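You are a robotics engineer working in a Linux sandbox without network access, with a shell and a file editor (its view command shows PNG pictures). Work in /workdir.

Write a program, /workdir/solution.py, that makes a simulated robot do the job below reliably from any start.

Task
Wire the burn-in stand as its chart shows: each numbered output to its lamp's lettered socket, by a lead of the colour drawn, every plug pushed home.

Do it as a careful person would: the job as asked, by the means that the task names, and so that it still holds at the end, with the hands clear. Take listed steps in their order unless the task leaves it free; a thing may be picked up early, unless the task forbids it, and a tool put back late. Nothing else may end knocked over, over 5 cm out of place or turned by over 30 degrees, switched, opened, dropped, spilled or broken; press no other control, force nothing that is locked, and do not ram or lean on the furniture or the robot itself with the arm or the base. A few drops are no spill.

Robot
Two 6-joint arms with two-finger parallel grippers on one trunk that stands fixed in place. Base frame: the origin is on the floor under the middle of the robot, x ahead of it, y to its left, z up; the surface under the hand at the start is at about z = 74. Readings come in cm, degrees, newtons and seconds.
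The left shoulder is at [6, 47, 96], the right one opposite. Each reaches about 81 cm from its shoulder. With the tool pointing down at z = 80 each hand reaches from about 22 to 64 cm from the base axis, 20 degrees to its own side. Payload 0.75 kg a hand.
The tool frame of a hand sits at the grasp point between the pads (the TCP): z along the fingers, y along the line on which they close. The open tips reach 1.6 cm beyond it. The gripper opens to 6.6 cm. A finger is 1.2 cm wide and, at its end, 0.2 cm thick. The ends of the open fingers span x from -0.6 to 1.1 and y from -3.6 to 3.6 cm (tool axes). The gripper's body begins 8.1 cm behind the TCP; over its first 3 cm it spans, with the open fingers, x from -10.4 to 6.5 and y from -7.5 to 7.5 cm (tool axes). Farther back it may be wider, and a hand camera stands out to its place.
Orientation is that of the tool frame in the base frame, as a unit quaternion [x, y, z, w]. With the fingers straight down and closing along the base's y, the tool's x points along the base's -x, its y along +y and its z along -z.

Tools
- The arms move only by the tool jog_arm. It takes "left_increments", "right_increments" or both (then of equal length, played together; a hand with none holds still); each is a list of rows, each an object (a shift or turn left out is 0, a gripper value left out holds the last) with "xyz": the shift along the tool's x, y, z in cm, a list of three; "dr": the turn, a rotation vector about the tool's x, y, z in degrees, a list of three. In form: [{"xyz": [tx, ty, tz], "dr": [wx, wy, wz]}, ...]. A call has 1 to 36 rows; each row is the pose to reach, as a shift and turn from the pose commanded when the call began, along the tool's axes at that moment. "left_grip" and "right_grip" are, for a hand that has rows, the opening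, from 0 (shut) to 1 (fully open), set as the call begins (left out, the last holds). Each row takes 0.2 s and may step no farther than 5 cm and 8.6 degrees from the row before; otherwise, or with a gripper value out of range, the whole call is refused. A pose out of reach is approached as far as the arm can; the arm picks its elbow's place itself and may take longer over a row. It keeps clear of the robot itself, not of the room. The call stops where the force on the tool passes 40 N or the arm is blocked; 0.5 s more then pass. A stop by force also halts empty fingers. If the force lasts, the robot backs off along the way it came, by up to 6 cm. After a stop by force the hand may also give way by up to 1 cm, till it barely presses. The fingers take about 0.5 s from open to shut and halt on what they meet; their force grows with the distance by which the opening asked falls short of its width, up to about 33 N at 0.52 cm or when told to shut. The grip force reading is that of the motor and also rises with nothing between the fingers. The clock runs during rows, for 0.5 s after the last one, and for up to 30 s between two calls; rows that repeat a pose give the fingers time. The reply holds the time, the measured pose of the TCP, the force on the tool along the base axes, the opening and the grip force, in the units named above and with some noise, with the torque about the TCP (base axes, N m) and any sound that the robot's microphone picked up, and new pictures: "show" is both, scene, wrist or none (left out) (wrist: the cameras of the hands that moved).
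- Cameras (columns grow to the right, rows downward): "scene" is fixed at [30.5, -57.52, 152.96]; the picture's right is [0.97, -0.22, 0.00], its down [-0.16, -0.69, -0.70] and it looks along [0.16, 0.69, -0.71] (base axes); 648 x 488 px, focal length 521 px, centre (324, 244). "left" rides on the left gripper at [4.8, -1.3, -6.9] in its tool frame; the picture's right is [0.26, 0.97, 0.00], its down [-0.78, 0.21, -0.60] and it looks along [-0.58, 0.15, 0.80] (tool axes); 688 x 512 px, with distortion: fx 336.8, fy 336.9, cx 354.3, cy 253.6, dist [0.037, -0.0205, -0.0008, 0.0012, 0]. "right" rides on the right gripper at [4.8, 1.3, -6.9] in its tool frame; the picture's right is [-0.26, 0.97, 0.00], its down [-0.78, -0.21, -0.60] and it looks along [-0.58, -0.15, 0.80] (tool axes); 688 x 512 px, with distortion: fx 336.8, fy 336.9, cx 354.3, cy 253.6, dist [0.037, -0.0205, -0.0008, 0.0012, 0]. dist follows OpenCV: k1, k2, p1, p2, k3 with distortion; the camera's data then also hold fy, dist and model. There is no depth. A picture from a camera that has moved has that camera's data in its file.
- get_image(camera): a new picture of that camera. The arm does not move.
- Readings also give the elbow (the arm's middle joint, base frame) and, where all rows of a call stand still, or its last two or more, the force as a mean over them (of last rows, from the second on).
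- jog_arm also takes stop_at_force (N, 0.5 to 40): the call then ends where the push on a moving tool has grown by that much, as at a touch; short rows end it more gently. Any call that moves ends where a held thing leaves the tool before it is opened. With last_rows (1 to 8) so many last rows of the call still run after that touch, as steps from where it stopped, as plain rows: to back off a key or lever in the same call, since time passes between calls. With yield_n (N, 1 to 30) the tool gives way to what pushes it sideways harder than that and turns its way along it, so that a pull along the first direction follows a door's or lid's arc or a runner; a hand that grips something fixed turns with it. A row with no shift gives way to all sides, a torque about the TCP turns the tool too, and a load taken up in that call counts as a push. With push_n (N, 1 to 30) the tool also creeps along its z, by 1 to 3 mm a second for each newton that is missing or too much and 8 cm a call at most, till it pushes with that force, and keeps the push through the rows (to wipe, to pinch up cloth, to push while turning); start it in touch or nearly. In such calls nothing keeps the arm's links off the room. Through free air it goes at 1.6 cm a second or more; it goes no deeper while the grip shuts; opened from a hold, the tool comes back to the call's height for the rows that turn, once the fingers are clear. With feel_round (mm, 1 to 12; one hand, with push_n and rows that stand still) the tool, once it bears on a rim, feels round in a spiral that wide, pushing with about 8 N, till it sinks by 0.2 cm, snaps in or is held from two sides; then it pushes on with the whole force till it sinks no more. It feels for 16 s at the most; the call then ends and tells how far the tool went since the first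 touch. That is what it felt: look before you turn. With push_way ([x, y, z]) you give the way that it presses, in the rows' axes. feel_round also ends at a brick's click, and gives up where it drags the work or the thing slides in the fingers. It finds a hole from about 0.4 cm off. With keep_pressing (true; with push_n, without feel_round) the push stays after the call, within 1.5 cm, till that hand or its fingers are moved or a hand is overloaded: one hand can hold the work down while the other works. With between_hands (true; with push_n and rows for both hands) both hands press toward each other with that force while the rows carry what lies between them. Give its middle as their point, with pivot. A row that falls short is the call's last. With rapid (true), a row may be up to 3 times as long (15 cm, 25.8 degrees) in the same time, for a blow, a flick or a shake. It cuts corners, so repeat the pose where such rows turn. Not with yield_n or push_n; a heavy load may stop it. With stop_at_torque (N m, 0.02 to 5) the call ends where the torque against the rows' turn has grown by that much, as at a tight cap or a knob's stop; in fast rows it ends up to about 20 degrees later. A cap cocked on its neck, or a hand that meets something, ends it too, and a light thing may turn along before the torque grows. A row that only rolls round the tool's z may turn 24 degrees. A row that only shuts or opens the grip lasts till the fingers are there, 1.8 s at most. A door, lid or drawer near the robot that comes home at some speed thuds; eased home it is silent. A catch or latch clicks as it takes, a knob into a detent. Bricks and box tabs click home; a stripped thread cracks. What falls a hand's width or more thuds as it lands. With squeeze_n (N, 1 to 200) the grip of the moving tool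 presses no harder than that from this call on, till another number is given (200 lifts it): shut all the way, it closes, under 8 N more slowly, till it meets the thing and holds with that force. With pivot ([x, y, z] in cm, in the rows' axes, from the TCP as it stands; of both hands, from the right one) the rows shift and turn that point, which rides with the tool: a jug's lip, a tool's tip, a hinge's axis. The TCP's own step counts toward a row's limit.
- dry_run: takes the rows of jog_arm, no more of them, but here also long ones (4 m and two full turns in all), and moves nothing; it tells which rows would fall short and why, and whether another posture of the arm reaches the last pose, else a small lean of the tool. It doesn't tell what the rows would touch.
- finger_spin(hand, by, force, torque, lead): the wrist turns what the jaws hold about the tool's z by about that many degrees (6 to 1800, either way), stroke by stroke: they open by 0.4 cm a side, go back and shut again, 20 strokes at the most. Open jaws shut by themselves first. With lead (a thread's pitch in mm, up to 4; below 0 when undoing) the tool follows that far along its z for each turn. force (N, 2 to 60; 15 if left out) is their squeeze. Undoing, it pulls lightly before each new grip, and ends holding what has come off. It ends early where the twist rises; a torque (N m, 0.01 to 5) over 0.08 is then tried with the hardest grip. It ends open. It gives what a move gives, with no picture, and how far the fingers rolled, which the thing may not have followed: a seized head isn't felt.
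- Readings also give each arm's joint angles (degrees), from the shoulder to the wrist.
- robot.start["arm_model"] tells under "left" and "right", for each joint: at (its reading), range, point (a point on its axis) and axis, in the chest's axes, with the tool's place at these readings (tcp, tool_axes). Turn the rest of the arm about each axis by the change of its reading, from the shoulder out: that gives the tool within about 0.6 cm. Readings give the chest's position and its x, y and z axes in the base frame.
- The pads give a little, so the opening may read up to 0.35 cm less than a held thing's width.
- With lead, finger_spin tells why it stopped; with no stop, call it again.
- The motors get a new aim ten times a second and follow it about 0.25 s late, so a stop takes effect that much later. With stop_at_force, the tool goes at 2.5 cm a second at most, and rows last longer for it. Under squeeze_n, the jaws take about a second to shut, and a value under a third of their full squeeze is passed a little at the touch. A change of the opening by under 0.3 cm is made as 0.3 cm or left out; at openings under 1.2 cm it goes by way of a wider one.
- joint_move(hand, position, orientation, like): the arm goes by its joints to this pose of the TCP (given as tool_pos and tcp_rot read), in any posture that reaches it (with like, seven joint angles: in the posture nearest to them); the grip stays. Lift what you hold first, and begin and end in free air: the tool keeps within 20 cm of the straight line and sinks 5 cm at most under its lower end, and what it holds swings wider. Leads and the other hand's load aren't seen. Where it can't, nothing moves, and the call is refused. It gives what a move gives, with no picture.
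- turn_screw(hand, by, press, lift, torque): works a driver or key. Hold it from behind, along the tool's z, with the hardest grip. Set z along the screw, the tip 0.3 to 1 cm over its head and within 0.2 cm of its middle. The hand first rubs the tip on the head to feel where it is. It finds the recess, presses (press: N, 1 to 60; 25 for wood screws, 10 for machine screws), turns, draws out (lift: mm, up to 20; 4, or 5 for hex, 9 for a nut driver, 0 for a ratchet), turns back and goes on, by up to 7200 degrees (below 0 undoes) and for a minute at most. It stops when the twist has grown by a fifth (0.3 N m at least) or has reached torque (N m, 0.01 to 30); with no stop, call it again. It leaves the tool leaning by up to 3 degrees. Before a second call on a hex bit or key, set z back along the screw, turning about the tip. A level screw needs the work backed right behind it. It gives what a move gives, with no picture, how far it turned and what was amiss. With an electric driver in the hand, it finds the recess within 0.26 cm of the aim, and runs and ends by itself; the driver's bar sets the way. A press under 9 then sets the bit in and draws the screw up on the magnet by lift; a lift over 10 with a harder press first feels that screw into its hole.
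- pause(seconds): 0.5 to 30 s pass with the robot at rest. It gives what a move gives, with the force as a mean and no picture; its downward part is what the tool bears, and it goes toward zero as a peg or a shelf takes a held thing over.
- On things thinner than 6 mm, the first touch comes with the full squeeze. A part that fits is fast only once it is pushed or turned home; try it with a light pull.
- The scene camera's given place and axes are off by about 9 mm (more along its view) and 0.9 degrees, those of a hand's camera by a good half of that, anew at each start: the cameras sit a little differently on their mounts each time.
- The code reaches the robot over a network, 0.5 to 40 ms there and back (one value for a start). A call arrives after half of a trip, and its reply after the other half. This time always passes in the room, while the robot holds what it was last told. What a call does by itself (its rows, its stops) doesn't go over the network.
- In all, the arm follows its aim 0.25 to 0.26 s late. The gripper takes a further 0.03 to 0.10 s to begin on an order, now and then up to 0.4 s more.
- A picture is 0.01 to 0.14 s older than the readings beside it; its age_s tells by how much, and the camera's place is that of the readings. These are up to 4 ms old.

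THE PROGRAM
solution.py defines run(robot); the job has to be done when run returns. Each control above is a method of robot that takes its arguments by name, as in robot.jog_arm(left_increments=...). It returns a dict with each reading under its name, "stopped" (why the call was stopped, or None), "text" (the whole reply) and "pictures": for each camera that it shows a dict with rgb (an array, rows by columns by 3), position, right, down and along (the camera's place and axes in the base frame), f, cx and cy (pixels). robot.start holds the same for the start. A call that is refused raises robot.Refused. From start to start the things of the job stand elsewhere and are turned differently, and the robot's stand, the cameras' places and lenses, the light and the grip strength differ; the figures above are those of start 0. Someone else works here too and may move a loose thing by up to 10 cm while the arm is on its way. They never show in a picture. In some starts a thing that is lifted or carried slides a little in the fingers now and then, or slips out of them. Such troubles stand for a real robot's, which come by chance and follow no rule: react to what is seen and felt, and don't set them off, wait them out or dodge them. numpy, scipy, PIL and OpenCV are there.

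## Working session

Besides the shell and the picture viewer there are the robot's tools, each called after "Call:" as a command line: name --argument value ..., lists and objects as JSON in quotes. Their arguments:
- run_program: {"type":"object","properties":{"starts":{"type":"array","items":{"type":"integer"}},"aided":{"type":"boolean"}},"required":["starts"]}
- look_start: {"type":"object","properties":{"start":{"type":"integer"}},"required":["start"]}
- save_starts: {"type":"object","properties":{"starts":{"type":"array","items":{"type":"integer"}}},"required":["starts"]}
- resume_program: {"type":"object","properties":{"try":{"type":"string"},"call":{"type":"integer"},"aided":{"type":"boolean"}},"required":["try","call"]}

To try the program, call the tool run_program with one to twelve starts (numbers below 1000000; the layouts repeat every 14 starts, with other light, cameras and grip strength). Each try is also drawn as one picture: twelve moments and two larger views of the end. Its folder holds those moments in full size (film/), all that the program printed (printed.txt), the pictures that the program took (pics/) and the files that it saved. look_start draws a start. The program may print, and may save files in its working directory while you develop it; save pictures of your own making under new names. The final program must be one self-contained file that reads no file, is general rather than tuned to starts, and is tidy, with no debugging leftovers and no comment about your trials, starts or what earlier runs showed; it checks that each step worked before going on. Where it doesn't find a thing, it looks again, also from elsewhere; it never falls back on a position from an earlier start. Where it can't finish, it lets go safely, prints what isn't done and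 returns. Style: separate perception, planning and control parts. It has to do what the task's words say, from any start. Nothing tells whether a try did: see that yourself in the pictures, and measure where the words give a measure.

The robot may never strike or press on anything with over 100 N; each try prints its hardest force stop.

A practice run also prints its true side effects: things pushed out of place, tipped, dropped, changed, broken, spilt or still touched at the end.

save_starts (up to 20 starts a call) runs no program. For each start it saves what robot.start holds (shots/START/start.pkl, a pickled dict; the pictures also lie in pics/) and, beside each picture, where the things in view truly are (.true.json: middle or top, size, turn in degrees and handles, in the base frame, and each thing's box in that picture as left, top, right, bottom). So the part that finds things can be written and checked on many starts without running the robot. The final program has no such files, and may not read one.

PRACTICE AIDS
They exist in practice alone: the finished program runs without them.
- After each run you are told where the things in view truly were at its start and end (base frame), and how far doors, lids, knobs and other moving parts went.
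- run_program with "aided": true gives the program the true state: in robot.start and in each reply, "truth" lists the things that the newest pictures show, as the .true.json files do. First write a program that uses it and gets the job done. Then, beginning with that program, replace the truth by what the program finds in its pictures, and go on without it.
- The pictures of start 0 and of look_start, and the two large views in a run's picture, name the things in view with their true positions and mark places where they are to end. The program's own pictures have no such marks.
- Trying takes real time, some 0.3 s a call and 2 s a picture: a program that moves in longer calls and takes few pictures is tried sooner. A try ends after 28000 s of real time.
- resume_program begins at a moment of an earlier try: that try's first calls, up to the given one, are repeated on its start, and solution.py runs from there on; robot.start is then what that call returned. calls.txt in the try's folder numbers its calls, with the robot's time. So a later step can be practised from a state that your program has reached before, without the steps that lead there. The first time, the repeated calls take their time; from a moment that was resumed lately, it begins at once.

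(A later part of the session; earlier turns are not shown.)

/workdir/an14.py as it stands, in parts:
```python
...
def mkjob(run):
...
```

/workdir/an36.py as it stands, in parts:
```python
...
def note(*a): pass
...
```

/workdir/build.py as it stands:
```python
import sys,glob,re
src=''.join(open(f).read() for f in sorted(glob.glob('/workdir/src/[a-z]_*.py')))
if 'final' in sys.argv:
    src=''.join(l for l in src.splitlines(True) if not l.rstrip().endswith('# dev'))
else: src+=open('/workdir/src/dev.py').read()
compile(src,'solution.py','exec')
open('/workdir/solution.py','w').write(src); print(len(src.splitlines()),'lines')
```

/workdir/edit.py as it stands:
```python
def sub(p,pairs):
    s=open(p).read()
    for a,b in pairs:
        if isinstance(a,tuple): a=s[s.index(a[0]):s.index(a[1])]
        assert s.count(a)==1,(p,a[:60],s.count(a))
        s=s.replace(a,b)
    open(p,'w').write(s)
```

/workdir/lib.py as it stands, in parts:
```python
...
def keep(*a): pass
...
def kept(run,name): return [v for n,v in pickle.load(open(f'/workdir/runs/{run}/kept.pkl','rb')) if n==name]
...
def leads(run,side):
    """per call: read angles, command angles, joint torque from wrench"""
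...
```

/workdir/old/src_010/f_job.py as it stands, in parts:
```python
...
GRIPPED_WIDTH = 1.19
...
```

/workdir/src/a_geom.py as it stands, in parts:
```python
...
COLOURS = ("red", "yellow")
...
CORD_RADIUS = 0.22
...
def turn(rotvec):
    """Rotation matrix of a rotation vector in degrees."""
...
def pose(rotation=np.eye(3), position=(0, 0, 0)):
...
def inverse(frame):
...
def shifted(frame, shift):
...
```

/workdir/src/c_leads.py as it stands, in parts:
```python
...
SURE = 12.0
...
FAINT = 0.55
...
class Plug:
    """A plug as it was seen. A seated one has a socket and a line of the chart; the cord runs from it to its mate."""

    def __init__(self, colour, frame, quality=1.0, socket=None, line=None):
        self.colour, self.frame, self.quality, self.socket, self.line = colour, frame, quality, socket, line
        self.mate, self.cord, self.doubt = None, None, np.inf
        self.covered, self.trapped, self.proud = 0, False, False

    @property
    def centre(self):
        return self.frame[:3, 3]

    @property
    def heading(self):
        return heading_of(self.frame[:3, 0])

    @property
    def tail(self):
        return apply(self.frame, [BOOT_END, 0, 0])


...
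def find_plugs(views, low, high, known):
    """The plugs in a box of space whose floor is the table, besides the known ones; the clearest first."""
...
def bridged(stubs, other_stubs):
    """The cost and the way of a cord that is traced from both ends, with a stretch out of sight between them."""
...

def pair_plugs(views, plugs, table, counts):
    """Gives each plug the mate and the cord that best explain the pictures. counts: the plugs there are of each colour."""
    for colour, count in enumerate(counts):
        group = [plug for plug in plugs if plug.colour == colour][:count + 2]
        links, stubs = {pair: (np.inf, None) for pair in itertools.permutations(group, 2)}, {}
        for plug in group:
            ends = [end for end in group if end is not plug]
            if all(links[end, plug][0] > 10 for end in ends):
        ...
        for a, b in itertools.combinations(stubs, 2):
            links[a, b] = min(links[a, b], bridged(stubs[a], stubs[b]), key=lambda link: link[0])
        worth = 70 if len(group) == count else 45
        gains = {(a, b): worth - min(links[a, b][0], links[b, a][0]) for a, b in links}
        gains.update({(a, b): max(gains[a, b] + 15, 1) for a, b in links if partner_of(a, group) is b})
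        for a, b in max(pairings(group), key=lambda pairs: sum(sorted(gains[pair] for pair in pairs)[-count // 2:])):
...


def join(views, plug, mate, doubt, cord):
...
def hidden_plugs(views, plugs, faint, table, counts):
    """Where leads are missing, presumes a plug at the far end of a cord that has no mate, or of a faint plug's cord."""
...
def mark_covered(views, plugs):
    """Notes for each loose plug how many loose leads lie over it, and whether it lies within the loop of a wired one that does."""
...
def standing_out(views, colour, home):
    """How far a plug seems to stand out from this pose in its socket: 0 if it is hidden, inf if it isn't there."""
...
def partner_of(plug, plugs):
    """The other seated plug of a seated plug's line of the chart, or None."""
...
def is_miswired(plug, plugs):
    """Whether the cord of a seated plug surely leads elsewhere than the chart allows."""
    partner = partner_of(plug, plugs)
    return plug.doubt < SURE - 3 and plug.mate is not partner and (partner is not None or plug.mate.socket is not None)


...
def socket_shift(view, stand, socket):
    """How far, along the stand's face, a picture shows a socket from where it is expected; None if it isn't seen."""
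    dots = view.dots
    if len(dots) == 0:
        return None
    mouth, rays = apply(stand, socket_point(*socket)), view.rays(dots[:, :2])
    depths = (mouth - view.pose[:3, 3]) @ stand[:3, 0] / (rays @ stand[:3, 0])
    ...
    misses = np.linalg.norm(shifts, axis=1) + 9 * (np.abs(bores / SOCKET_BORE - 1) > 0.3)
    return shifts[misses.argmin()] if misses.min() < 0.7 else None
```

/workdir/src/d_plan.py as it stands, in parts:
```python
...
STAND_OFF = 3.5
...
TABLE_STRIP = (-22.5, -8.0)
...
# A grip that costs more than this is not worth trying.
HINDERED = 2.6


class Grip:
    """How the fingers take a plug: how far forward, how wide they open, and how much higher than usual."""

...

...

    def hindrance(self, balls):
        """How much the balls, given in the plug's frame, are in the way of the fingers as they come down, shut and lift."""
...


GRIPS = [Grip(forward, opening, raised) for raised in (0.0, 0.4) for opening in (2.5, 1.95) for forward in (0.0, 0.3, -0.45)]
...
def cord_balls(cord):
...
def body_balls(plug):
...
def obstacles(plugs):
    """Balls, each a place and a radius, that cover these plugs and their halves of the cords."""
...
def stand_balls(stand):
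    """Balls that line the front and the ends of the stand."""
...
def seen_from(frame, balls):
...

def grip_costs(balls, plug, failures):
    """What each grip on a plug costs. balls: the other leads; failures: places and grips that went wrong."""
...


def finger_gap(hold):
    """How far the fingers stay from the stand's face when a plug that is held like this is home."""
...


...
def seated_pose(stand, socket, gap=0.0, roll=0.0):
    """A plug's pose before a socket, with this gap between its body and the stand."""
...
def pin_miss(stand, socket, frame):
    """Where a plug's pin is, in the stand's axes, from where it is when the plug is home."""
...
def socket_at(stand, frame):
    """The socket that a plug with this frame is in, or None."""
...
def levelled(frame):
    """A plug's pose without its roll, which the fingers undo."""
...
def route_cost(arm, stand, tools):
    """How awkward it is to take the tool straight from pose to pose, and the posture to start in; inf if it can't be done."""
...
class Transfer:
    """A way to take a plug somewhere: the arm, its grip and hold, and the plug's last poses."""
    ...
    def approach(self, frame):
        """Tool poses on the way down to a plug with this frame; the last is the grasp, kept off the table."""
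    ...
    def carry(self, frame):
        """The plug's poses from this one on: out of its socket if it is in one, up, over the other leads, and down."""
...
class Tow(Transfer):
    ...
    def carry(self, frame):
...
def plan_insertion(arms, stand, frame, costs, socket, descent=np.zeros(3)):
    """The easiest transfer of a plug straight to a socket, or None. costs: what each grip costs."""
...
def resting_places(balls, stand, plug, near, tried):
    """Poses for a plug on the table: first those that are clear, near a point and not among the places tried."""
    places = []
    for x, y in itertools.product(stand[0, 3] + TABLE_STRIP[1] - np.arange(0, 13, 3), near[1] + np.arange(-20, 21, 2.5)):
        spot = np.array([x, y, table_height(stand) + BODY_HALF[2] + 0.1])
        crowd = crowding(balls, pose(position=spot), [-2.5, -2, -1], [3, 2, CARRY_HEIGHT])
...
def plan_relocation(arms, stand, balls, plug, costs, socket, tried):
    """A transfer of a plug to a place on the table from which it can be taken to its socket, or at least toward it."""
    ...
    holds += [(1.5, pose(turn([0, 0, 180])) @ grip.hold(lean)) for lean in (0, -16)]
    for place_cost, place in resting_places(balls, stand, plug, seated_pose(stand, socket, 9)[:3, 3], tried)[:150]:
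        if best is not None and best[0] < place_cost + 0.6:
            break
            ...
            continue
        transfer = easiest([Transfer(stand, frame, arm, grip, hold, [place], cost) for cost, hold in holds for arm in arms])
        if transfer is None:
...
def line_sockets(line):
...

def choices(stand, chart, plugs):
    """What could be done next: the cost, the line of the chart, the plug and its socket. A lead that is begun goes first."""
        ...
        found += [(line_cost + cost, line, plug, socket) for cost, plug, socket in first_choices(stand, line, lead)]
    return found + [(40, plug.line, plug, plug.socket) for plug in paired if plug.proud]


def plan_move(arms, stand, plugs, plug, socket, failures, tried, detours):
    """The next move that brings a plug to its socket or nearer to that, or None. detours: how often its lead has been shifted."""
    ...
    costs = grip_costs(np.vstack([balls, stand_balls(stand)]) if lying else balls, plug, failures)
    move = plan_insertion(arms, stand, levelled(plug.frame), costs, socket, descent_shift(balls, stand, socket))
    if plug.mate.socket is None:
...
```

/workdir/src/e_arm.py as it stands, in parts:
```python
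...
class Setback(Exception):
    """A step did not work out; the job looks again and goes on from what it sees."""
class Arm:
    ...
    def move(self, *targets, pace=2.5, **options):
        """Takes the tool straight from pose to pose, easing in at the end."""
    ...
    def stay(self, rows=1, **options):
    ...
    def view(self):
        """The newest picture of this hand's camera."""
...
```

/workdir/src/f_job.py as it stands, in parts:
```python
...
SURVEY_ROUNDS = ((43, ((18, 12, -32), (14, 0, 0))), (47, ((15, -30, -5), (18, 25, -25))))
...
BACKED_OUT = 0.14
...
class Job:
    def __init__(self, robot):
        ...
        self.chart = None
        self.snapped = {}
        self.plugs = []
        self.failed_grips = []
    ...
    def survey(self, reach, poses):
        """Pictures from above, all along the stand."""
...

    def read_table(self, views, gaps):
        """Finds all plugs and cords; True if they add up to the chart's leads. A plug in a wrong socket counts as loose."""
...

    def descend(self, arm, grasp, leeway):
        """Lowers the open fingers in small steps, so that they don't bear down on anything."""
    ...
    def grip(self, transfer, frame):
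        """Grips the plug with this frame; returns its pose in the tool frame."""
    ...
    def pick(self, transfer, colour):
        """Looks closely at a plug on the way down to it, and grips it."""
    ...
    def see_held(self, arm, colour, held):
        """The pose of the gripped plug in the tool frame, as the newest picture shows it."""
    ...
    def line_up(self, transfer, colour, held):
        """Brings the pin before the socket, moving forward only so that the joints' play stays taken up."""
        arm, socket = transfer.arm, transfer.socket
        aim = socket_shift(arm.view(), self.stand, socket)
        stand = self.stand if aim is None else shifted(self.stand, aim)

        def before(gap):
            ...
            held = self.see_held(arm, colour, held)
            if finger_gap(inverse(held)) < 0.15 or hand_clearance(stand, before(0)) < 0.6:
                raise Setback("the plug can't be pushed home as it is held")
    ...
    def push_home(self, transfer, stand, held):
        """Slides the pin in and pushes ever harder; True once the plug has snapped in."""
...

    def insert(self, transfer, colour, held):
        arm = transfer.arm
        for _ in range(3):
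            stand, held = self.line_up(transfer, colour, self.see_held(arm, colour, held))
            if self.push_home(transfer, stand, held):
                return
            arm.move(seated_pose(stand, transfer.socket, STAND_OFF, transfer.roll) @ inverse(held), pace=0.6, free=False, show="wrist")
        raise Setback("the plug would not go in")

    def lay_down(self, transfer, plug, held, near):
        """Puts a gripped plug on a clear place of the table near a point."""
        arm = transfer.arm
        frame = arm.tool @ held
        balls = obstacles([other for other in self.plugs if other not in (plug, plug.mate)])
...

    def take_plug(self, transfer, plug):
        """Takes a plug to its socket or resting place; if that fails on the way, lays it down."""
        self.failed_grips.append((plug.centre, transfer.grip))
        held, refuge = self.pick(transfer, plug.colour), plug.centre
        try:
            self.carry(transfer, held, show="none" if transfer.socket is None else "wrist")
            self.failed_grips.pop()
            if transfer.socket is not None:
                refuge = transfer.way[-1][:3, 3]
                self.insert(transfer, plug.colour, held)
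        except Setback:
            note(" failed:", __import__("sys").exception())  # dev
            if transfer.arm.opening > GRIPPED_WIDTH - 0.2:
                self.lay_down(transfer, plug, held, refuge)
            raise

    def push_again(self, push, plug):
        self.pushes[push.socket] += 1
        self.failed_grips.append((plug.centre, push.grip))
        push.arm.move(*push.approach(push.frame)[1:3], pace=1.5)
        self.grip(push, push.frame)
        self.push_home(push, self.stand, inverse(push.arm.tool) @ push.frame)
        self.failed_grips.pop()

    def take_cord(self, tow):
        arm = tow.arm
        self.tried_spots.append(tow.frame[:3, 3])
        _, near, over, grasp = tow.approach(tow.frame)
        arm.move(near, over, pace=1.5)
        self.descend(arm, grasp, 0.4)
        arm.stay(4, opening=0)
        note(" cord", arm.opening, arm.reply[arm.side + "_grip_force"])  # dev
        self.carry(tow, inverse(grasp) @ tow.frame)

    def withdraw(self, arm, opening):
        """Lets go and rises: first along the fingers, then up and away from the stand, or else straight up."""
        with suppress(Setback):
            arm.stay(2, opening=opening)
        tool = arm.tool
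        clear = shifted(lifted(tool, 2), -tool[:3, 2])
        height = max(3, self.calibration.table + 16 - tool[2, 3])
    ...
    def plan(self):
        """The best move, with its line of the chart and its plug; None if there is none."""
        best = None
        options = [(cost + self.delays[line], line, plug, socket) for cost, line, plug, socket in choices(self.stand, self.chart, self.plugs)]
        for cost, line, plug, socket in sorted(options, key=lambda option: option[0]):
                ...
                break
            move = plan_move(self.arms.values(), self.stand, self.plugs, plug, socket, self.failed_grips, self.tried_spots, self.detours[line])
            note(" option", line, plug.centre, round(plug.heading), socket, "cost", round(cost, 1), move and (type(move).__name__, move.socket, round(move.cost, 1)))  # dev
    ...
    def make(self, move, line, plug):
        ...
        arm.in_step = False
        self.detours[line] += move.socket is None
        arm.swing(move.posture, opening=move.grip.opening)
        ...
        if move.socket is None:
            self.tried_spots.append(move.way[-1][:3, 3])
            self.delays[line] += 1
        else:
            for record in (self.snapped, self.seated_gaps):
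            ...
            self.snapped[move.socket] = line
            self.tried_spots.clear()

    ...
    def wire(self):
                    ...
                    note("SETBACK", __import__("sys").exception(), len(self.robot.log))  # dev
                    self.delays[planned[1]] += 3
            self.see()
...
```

```bash
cd /workdir; cat > an43.py <<'EOF'
exec(open('an14.py').read().split("if __name__")[0])
WANT=lambda i:False
J,V=mkjob('013_start17')
for call,n,plugs in kept('013_start17','survey'):
    if call not in (1155,1197): continue
    P=[Plug(c,F,q,s) for c,F,q,s,cord,d in plugs]
    for p,r in zip(P,plugs): p.cord=r[4]
    for p in P: p.mate=min((o for o in P if o is not p and o.colour==p.colour),key=lambda o:np.linalg.norm(o.tail-p.cord[-1]))
    for plug in [p for p in P if p.socket is None and p.colour==1]:
        balls=obstacles([o for o in P if o not in (plug,plug.mate)])
        costs=grip_costs(balls,plug,[])
        print(call,plug.centre,plug.heading,'mincost',min(costs.values()))
        arms=list(J.arms.values()); grip=min(costs,key=costs.get); frame=levelled(plug.frame)
        for arm in arms:
            for flip in (0,180):
                for lean in (28,16,38,0,-16):
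                    hold=pose(turn([0,0,flip]))@grip.hold(lean)
                    T=Transfer(J.stand,frame,arm,grip,hold,[frame],0)
                    c=route_cost(arm,J.stand,T.approach(frame))[0]
                    if c<np.inf: print('  pick',arm.side,flip,lean,round(c,1),end=';')
        print()
        R=resting_places(balls,J.stand,plug,seated_pose(J.stand,(1,1),9)[:3,3],[])
        print(len(R),'150th',R[149][0],R[149][1][:3,3],'min y in 150',min(p[1,3] for _,p in R[:150]))
        t=time.time(); m=plan_relocation(arms,J.stand,balls,plug,costs,(1,1),[]); print(m and (m.arm.side,m.cost,m.way[0][:3,3]),time.time()-t)
EOF
python3 an43.py
```

```text
1155 [ 34.4  -15.12  74.55] 72.87513317025544 mincost 0.0
  pick right 0 28 0.0;  pick right 0 16 0.0;  pick right 0 38 0.0;  pick right 0 0 0.0;  pick right 0 -16 0.0;  pick right 180 28 0.0;  pick right 180 16 0.0;  pick right 180 38 0.0;  pick right 180 0 0.0;  pick right 180 -16 0.0;
255 150th 5.591828341458009 [30.27 16.65 74.63] min y in 150 9.154848316739255
None 2.535557746887207
1155 [ 31.9  -12.24  74.53] 68.0846439617565 mincost 0.0
  pick right 0 28 1.7;  pick right 0 16 0.0;  pick right 0 38 0.0;  pick right 0 0 0.0;  pick right 0 -16 0.0;  pick right 180 0 0.0;  pick right 180 -16 0.0;
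255 150th 5.856052440901073 [30.27 46.65 74.63] min y in 150 9.154848316739255
None 2.376560926437378
1197 [ 30.   -15.84  74.5 ] 63.01957614773837 mincost 0.0
  pick right 0 28 1.8;  pick right 0 16 1.0;  pick right 0 0 0.0;  pick right 0 -16 0.0;  pick right 180 -16 1.7;
255 150th 5.6790574214475225 [42.27 49.15 74.63] min y in 150 11.654848316739255
None 2.980321168899536
1197 [ 34.12 -15.49  74.53] 59.96801701049483 mincost 0.0
  pick right 0 28 2.0;  pick right 0 16 0.2;  pick right 0 38 0.2;  pick right 0 0 0.0;  pick right 0 -16 0.0;  pick right 180 0 0.0;  pick right 180 -16 0.8;
255 150th 5.6790574214475225 [42.27 49.15 74.63] min y in 150 11.654848316739255
None 2.4958419799804688
```

```bash
cd /workdir; cat > ed.py <<'EOF'
from edit import sub
sub('src/c_leads.py',[
('''    """A plug as it was seen. A seated one has a socket and a line of the chart; the cord runs from it to its mate."""
''','''    """A plug as it was seen; the cord runs from it to its mate.

    A seated plug has a socket and a line of the chart. It is proud if it has backed out a little,
    and proven if its cord has once been traced beyond doubt to the line's other socket.
    """
'''),
("self.covered, self.trapped, self.proud = 0, False, False","self.covered, self.trapped, self.proud, self.proven = 0, False, False, False"),
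('''def pair_plugs(views''','''def may_pair(plug, other):
    return plug is not other and (plug.line == other.line or not (plug.proven or other.proven))


def pair_plugs(views'''),
("ends = [end for end in group if end is not plug]","ends = [end for end in group if may_pair(plug, end)]"),
('''            links[a, b] = min(links[a, b], bridged(stubs[a], stubs[b]), key=lambda link: link[0])
''','''            if may_pair(a, b):
                links[a, b] = min(links[a, b], bridged(stubs[a], stubs[b]), key=lambda link: link[0])
'''),
("for a, b in links if partner_of(a, group) is b})","for a, b in links if partner_of(a, group) is b and gains[a, b] > -np.inf})"),
('''    return plug.doubt < SURE - 3 and plug.mate is not partner and (partner is not None or plug.mate.socket is not None)
''','''    astray = plug.socket is not None and plug.doubt < SURE - 3 and plug.mate is not partner
    return astray and (partner is not None or plug.mate.socket is not None)
'''),
])
sub('src/d_plan.py',[
('''class Grip:
''','''class History:
    """What has been done and what has gone wrong, so that a failed move is not simply made again."""

    def __init__(self):
        # Places and grips of picks that failed, and places where leads were taken or put since the last plug went in.
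        self.failed_grips, self.tried_spots = [], []
        # For each line of the chart: how far it is put back in the order, and how often its lead has been shifted.
        self.delays, self.detours = Counter(), Counter()
        # For each socket: insertions given up, pushes that missed the bore, and pushes on a plug that was in already.
        self.refusals, self.misses, self.pushes = Counter(), Counter(), Counter()

    def aim(self, socket):
        """Where to aim the pin, in the stand's axes from the socket's middle: each miss leads to the next place round it."""
        return np.r_[0, AIMS[self.misses[socket] % len(AIMS)]]


class Grip:
'''),
('''HINDERED = 2.6
''','''HINDERED = 2.6
AIMS = ((0, 0), (0, 0.3), (0, -0.3), (0, 0), (0.28, 0.16), (-0.28, 0.16), (0.28, -0.16), (-0.28, -0.16), (0, 0.55), (0, -0.55))
'''),
(('def grip_costs(','def finger_gap('),'''def grip_costs(balls, plug, socket, history):
    """What each grip on a plug costs among the balls of the other leads. After a refusal, grips farther back are preferred."""
    failed = [grip for place, grip in history.failed_grips if np.linalg.norm(place - plug.centre) < 2.0]
    farther_back = history.refusals[socket] % 3 > 0
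    balls = seen_from(levelled(plug.frame), np.vstack([balls, cord_balls(plug.cord[3:]), body_balls(plug.mate)]))
    return {grip: grip.cost + 4 * grip.hindrance(balls) + 2 * failed.count(grip) + len(failed) + (farther_back and grip.forward >= 0)
            for grip in GRIPS}


'''),
('''    places = []
    for x, y in itertools.product(stand[0, 3] + TABLE_STRIP[1] - np.arange(0, 13, 3), near[1] + np.arange(-20, 21, 2.5)):
''','''    places, away = [], 2.5 * round((plug.centre[1] - near[1]) / 2.5)
    for x, y in itertools.product(stand[0, 3] + TABLE_STRIP[1] - np.arange(0, 13, 3), near[1] + np.arange(min(away, -20), max(away, 20) + 1, 2.5)):
'''),
('''    for place_cost, place in resting_places(balls, stand, plug, seated_pose(stand, socket, 9)[:3, 3], tried)[:150]:
''','''    picks = [(arm, hold, cost) for cost, hold in holds for arm in arms
             if route_cost(arm, stand, Transfer(stand, frame, arm, grip, hold, [], cost).approach(frame))[0] < np.inf]
    for place_cost, place in resting_places(balls, stand, plug, seated_pose(stand, socket, 9)[:3, 3], tried):
'''),
("[place], cost) for cost, hold in holds for arm in arms])","[place], cost) for arm, hold, cost in picks])"),
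(('def plan_move(','    move = plan_insertion(arms, stand, levelled'),'''def plan_move(arms, stand, plugs, line, plug, socket, history):
    """The next move that brings a plug to its socket or nearer to that, or None."""
    tried, detours = history.tried_spots, history.detours[line]
    balls, lying = obstacles([other for other in plugs if other not in (plug, plug.mate)]), socket_at(stand, plug.frame) is None
    costs = grip_costs(np.vstack([balls, stand_balls(stand)]) if lying else balls, plug, socket, history)
'''),
])
sub('src/f_job.py',[
(('        self.snapped = {}\n','\n    @property\n    def stand'),'''        self.history = History()
        self.plugs = []
        # For each socket that has taken a plug: its line of the chart, and how far the plug seemed to stand out at first.
        self.snapped, self.seated_gaps = {}, {}
        self.proven_lines = set()
'''),
(('    def read_table(','    def descend('),'''    def seated_plugs(self, gaps):
        """The plugs that have snapped in and that the pictures still show in their sockets."""
        seated = [Plug(line[2], seated_pose(self.stand, socket), socket=socket, line=line)
                  for socket, line in self.snapped.items() if gaps[socket] < 0.6]
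        self.proven_lines &= {plug.line for plug in seated if partner_of(plug, seated)}
        for plug in seated:
            first_gap = self.seated_gaps.setdefault(plug.socket, gaps[plug.socket])
            plug.proud = gaps[plug.socket] > first_gap + BACKED_OUT and self.history.pushes[plug.socket] < 3
            plug.proven = plug.line in self.proven_lines
        return seated

    def read_table(self, views, gaps):
        """Finds all plugs and cords; True if they add up to the chart's leads, beyond doubt and with none miswired."""
        table, (x, y), seated = self.calibration.table, self.stand[:2, 3], self.seated_plugs(gaps)
        counts = [2 * sum(line[2] == colour for line in self.chart) for colour in range(len(COLOURS))]
        found = find_plugs(views, [x - 35, y - 56, table], [x + 6, y + 56], seated)
        self.plugs = seated + [plug for plug in found if plug.quality > FAINT]
        pair_plugs(views, self.plugs, table, counts)
        self.plugs += hidden_plugs(views, self.plugs, [plug for plug in found if plug.quality <= FAINT], table, counts)
        mark_covered(views, self.plugs)
        keep("survey", (len(self.robot.log), len(views), [(p.colour, p.frame, p.quality, p.socket, p.cord, p.doubt) for p in self.plugs]))  # dev
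        note("survey", len(self.robot.log), len(views), "seated", len(seated), "of", len(self.snapped), "loose", "".join(f" {COLOURS[p.colour][0]}{p.centre[1]:.0f}{'T' * p.trapped}{'c' * p.covered}{'V' * int(p.quality == 0)}{'?%.0f' % p.doubt if p.doubt > SURE else ''}" for p in sorted(self.plugs[len(seated):], key=lambda p: -p.centre[1])), [(p.socket, round(min(p.doubt, 999)), "P" * p.proven) for p in seated if p.doubt > SURE], [("proud", p.socket, round(gaps[p.socket] - self.seated_gaps[p.socket], 2)) for p in seated if p.proud], "t", self.robot.log[-1][2]["time"])  # dev
        return (len(seated) == len(self.snapped) and len(self.plugs) == sum(counts)
                and all(plug.proven or (plug.doubt < 2 * SURE and not is_miswired(plug, seated)) for plug in self.plugs))

    def check_wiring(self):
        """Notes the lines whose cords surely run as the chart shows. The newest plug in a wrong socket counts as loose."""
        self.proven_lines |= {plug.line for plug in self.plugs if plug.doubt < SURE and plug.mate is partner_of(plug, self.plugs)}
        for plug in reversed(self.plugs):
            if is_miswired(plug, self.plugs):
                note("MISWIRED", plug.socket, plug.mate.socket)  # dev
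                del self.snapped[plug.socket]
                plug.socket, plug.line, plug.proud = None, None, False
                break

    def see(self):
        """Looks at the table, and again from elsewhere if that leaves doubt."""
        views = self.survey(*SURVEY_ROUNDS[0])
        gaps = {socket: standing_out(views, line[2], seated_pose(self.stand, socket)) for socket, line in self.snapped.items()}
        if not self.read_table(views, gaps):
            self.read_table(views + self.survey(*SURVEY_ROUNDS[1]), gaps)
        self.check_wiring()

'''),
('''        aim = socket_shift(arm.view(), self.stand, socket)
        stand = self.stand if aim is None else shifted(self.stand, aim)
''','''        stand = shifted(self.stand, socket_shift(arm.view(), self.stand, socket)) @ pose(position=self.history.aim(socket))
        aim = socket_shift(arm.view(), self.stand, socket) if socket_shift(arm.view(), self.stand, socket).any() else None  # dev
'''),
("finger_gap(inverse(held)) < 0.15 or","finger_gap(inverse(held)) < 0.15 - 0.1 * min(self.history.refusals[socket], 3) or"),
(('    def insert(','    def lay_down('),'''    def insert(self, transfer, colour, held):
        """Lines the gripped plug up and pushes it home; backs off and tries again if it doesn't snap in."""
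        arm, socket = transfer.arm, transfer.socket
        for _ in range(4):
            stand, held = self.line_up(transfer, colour, self.see_held(arm, colour, held))
            if self.push_home(transfer, stand, held):
                return
            self.history.misses[socket] += int(pin_miss(stand, socket, arm.tool @ held)[0] < -0.75)
            note(" misses", self.history.misses[socket], pin_miss(stand, socket, arm.tool @ held))  # dev
            arm.move(seated_pose(stand, socket, STAND_OFF, transfer.roll) @ inverse(held), pace=0.6, free=False, show="wrist")
        raise Setback("the plug would not go in")

'''),
(('    def take_plug(','    def withdraw('),'''    def take_plug(self, transfer, plug):
        """Takes a plug to its socket or resting place; if that fails on the way, lays it down."""
        self.history.failed_grips.append((plug.centre, transfer.grip))
        held, refuge = self.pick(transfer, plug.colour), plug.centre
        try:
            self.carry(transfer, held, show="none" if transfer.socket is None else "wrist")
            self.history.failed_grips.pop()
            if transfer.socket is not None:
                refuge = transfer.way[-1][:3, 3]
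                self.insert(transfer, plug.colour, held)
        except Setback:
            note(" failed:", __import__("sys").exception())  # dev
            self.history.refusals[transfer.socket] += 1
            if transfer.arm.opening > GRIPPED_WIDTH - 0.2:
                self.lay_down(transfer, plug, held, refuge)
            raise

    def push_again(self, push, plug):
        """Grips a plug that is in its socket already and pushes it home."""
        self.history.pushes[push.socket] += 1
        self.history.failed_grips.append((plug.centre, push.grip))
        push.arm.move(*push.approach(push.frame)[1:3], pace=1.5)
        self.grip(push, push.frame)
        self.push_home(push, self.stand, inverse(push.arm.tool) @ push.frame)
        self.history.failed_grips.pop()

    def take_cord(self, tow):
        """Drags a lead over the table by its cord."""
        arm = tow.arm
        self.history.tried_spots.append(tow.frame[:3, 3])
        _, near, over, grasp = tow.approach(tow.frame)
        arm.move(near, over, pace=1.5)
        self.descend(arm, grasp, 0.4)
        arm.stay(4, opening=0)
        note(" cord", arm.opening, arm.reply[arm.side + "_grip_force"])  # dev
        if not 0.1 < arm.opening < 2 * CORD_RADIUS + 0.1:
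            raise Setback("the fingers did not close on the cord alone")
        self.carry(tow, inverse(grasp) @ tow.frame)

'''),
("cost + self.delays[line]","cost + self.history.delays[line]"),
("self.plugs, plug, socket, self.failed_grips, self.tried_spots, self.detours[line])","self.plugs, line, plug, socket, self.history)"),
("self.detours[line] += move.socket is None","self.history.detours[line] += move.socket is None"),
('''            self.tried_spots.append(move.way[-1][:3, 3])
            self.delays[line] += 1
''','''            self.history.tried_spots.append(move.way[-1][:3, 3])
            self.history.delays[line] += 1
'''),
("            self.tried_spots.clear()","            self.history.tried_spots.clear()"),
("self.delays[planned[1]] += 3","self.history.delays[planned[1]] += 3"),
])
sub('src/c_leads.py',[
('''where it is expected; None if it isn't seen."""
    dots = view.dots
    if len(dots) == 0:
        return None
''','''where it is expected; zero if it is hidden."""
    dots = view.dots
    if len(dots) == 0:
        return np.zeros(3)
'''),
("if misses.min() < 0.7 else None","if misses.min() < 0.7 else np.zeros(3)"),
])
EOF
python3 ed.py && python3 build.py && sed -i 's/grip_costs(balls,plug,\[\])/grip_costs(balls,plug,(1,1),History())/' an43.py && python3 an43.py | grep -v pick
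```

```text
2010 lines
1155 [ 34.4  -15.12  74.55] 72.87513317025544 mincost 0.0
405 150th 5.591828341458009 [30.27 16.65 74.63] min y in 150 9.154848316739255
('right', np.float64(0.0), array([33.27, 11.65, 74.63])) 2.604351282119751
1155 [ 31.9  -12.24  74.53] 68.0846439617565 mincost 0.0
390 150th 5.856052440901073 [30.27 46.65 74.63] min y in 150 9.154848316739255
('right', np.float64(0.5813627100377539), array([33.27, 11.65, 74.63])) 2.3309144973754883
1197 [ 30.   -15.84  74.5 ] 63.01957614773837 mincost 0.0
405 150th 5.6790574214475225 [42.27 49.15 74.63] min y in 150 11.654848316739255
('right', np.float64(0.9210097925658197), array([33.27, 11.65, 74.63])) 1.4944138526916504
1197 [ 34.12 -15.49  74.53] 59.96801701049483 mincost 0.0
405 150th 5.6790574214475225 [42.27 49.15 74.63] min y in 150 11.654848316739255
('right', np.float64(0.8442085567933418), array([33.27, 11.65, 74.63])) 2.475792407989502
```

```bash
cd /workdir; cat > ed.py <<'EOF'
from edit import sub
sub('src/d_plan.py',[
('''def choices(stand''','''def is_blocked(stand, plugs, plug, socket):
    """Whether a plug that does not belong there sits in this socket, or holds this plug's lead fast in another one."""
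    strays = [other for other in plugs if other is not plug and other.socket is None and socket_at(stand, other.frame)]
    return any(stray is plug.mate or socket_at(stand, stray.frame) == socket for stray in strays)


def choices(stand'''),
('''    return found + [(40,''','''    found = [(cost + 30 * is_blocked(stand, plugs, plug, socket), line, plug, socket) for cost, line, plug, socket in found]
    return found + [(40,'''),
])
EOF
python3 ed.py && python3 build.py
cat > an44.py <<'EOF'
exec(open('an14.py').read().split("if __name__")[0])
_n=note
def note(*a):
    if a[0] in('survey','MISWIRED'): _n(*a)
run='013_start17'; calls=(255,844,885,1155,1197)
WANT=lambda i:any(c-36<i<c for c in calls)
J,V=mkjob(run); full=None
for call,n,plugs in kept(run,'survey'):
    if call not in calls: continue
    W=[v for v in V if v.call<call][-n:]
    S=[p[3] or socket_at(J.stand,p[1]) for p in plugs]
    J.snapped={s:next(l for l in J.chart if s in line_sockets(l)) for s in S if s}
    t=time.time(); ok=J.read_table(W,{k:0.0 for k in J.snapped}); J.check_wiring(); t1=time.time(); pl=J.plan()
    print(call,ok,sorted(J.proven_lines),pl and (type(pl[0]).__name__,pl[0].socket,pl[0].way[-1][:3,3],pl[0].cost),round(t1-t),round(time.time()-t1))
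    for v in W: v.__dict__.pop('maps',0)
EOF
python3 an44.py | cut -c1-260
```

```text
2017 lines
survey 1710 14 seated 5 of 5 loose  r42 r38 r23 r19c y14c y9 y-9 y-16 y-21 r-27c r-31 [] [] t 5706.8
255 True [(1, 0, 1), (5, 4, 0)] ('Transfer', (0, 4), array([45.5 ,  2.15, 76.88]), np.float64(0.19399184341774567)) 11 0
survey 1710 28 seated 14 of 14 loose  y6V?28 y4?28 [((0, 5), 35, 'P'), ((1, 4), 35, 'P')] [] t 5706.8
844 False [(0, 2, 0), (1, 0, 1), (3, 5, 0), (4, 3, 1), (5, 4, 0), (6, 7, 0), (7, 6, 1)] ('Tow', None, array([ 27.99, -18.48,  74.53]), np.float64(10.905405209084039)) 22 0
survey 1710 28 seated 14 of 14 loose  y-4V?29 y-5?29 [((0, 5), 37, 'P'), ((1, 4), 37, 'P')] [] t 5706.8
885 False [(0, 2, 0), (1, 0, 1), (3, 5, 0), (4, 3, 1), (5, 4, 0), (6, 7, 0), (7, 6, 1)] ('Tow', None, array([ 28.67, -24.29,  74.53]), np.float64(7.723571317308585)) 18 2
survey 1710 28 seated 14 of 14 loose  y-12 y-15 [((0, 5), 34, 'P'), ((1, 4), 34, 'P')] [] t 5706.8
1155 True [(0, 2, 0), (1, 0, 1), (3, 5, 0), (4, 3, 1), (5, 4, 0), (6, 7, 0), (7, 6, 1)] ('Transfer', None, array([33.27, 11.65, 74.63]), np.float64(3.581362710037754)) 17 2
survey 1710 28 seated 14 of 14 loose  y-15 y-16 [((0, 5), 38, 'P'), ((1, 4), 38, 'P')] [] t 5706.8
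1197 True [(0, 2, 0), (1, 0, 1), (3, 5, 0), (4, 3, 1), (5, 4, 0), (6, 7, 0), (7, 6, 1)] ('Transfer', None, array([33.27, 11.65, 74.63]), np.float64(3.8442085567933417)) 19 3
```

```bash
cd /workdir; cp -r src old/src_014; df -h /workdir | tail -1; du -sh runs
```

```text
/dev/vda        252G   11G   71G  14% /
9.3G	runs
```

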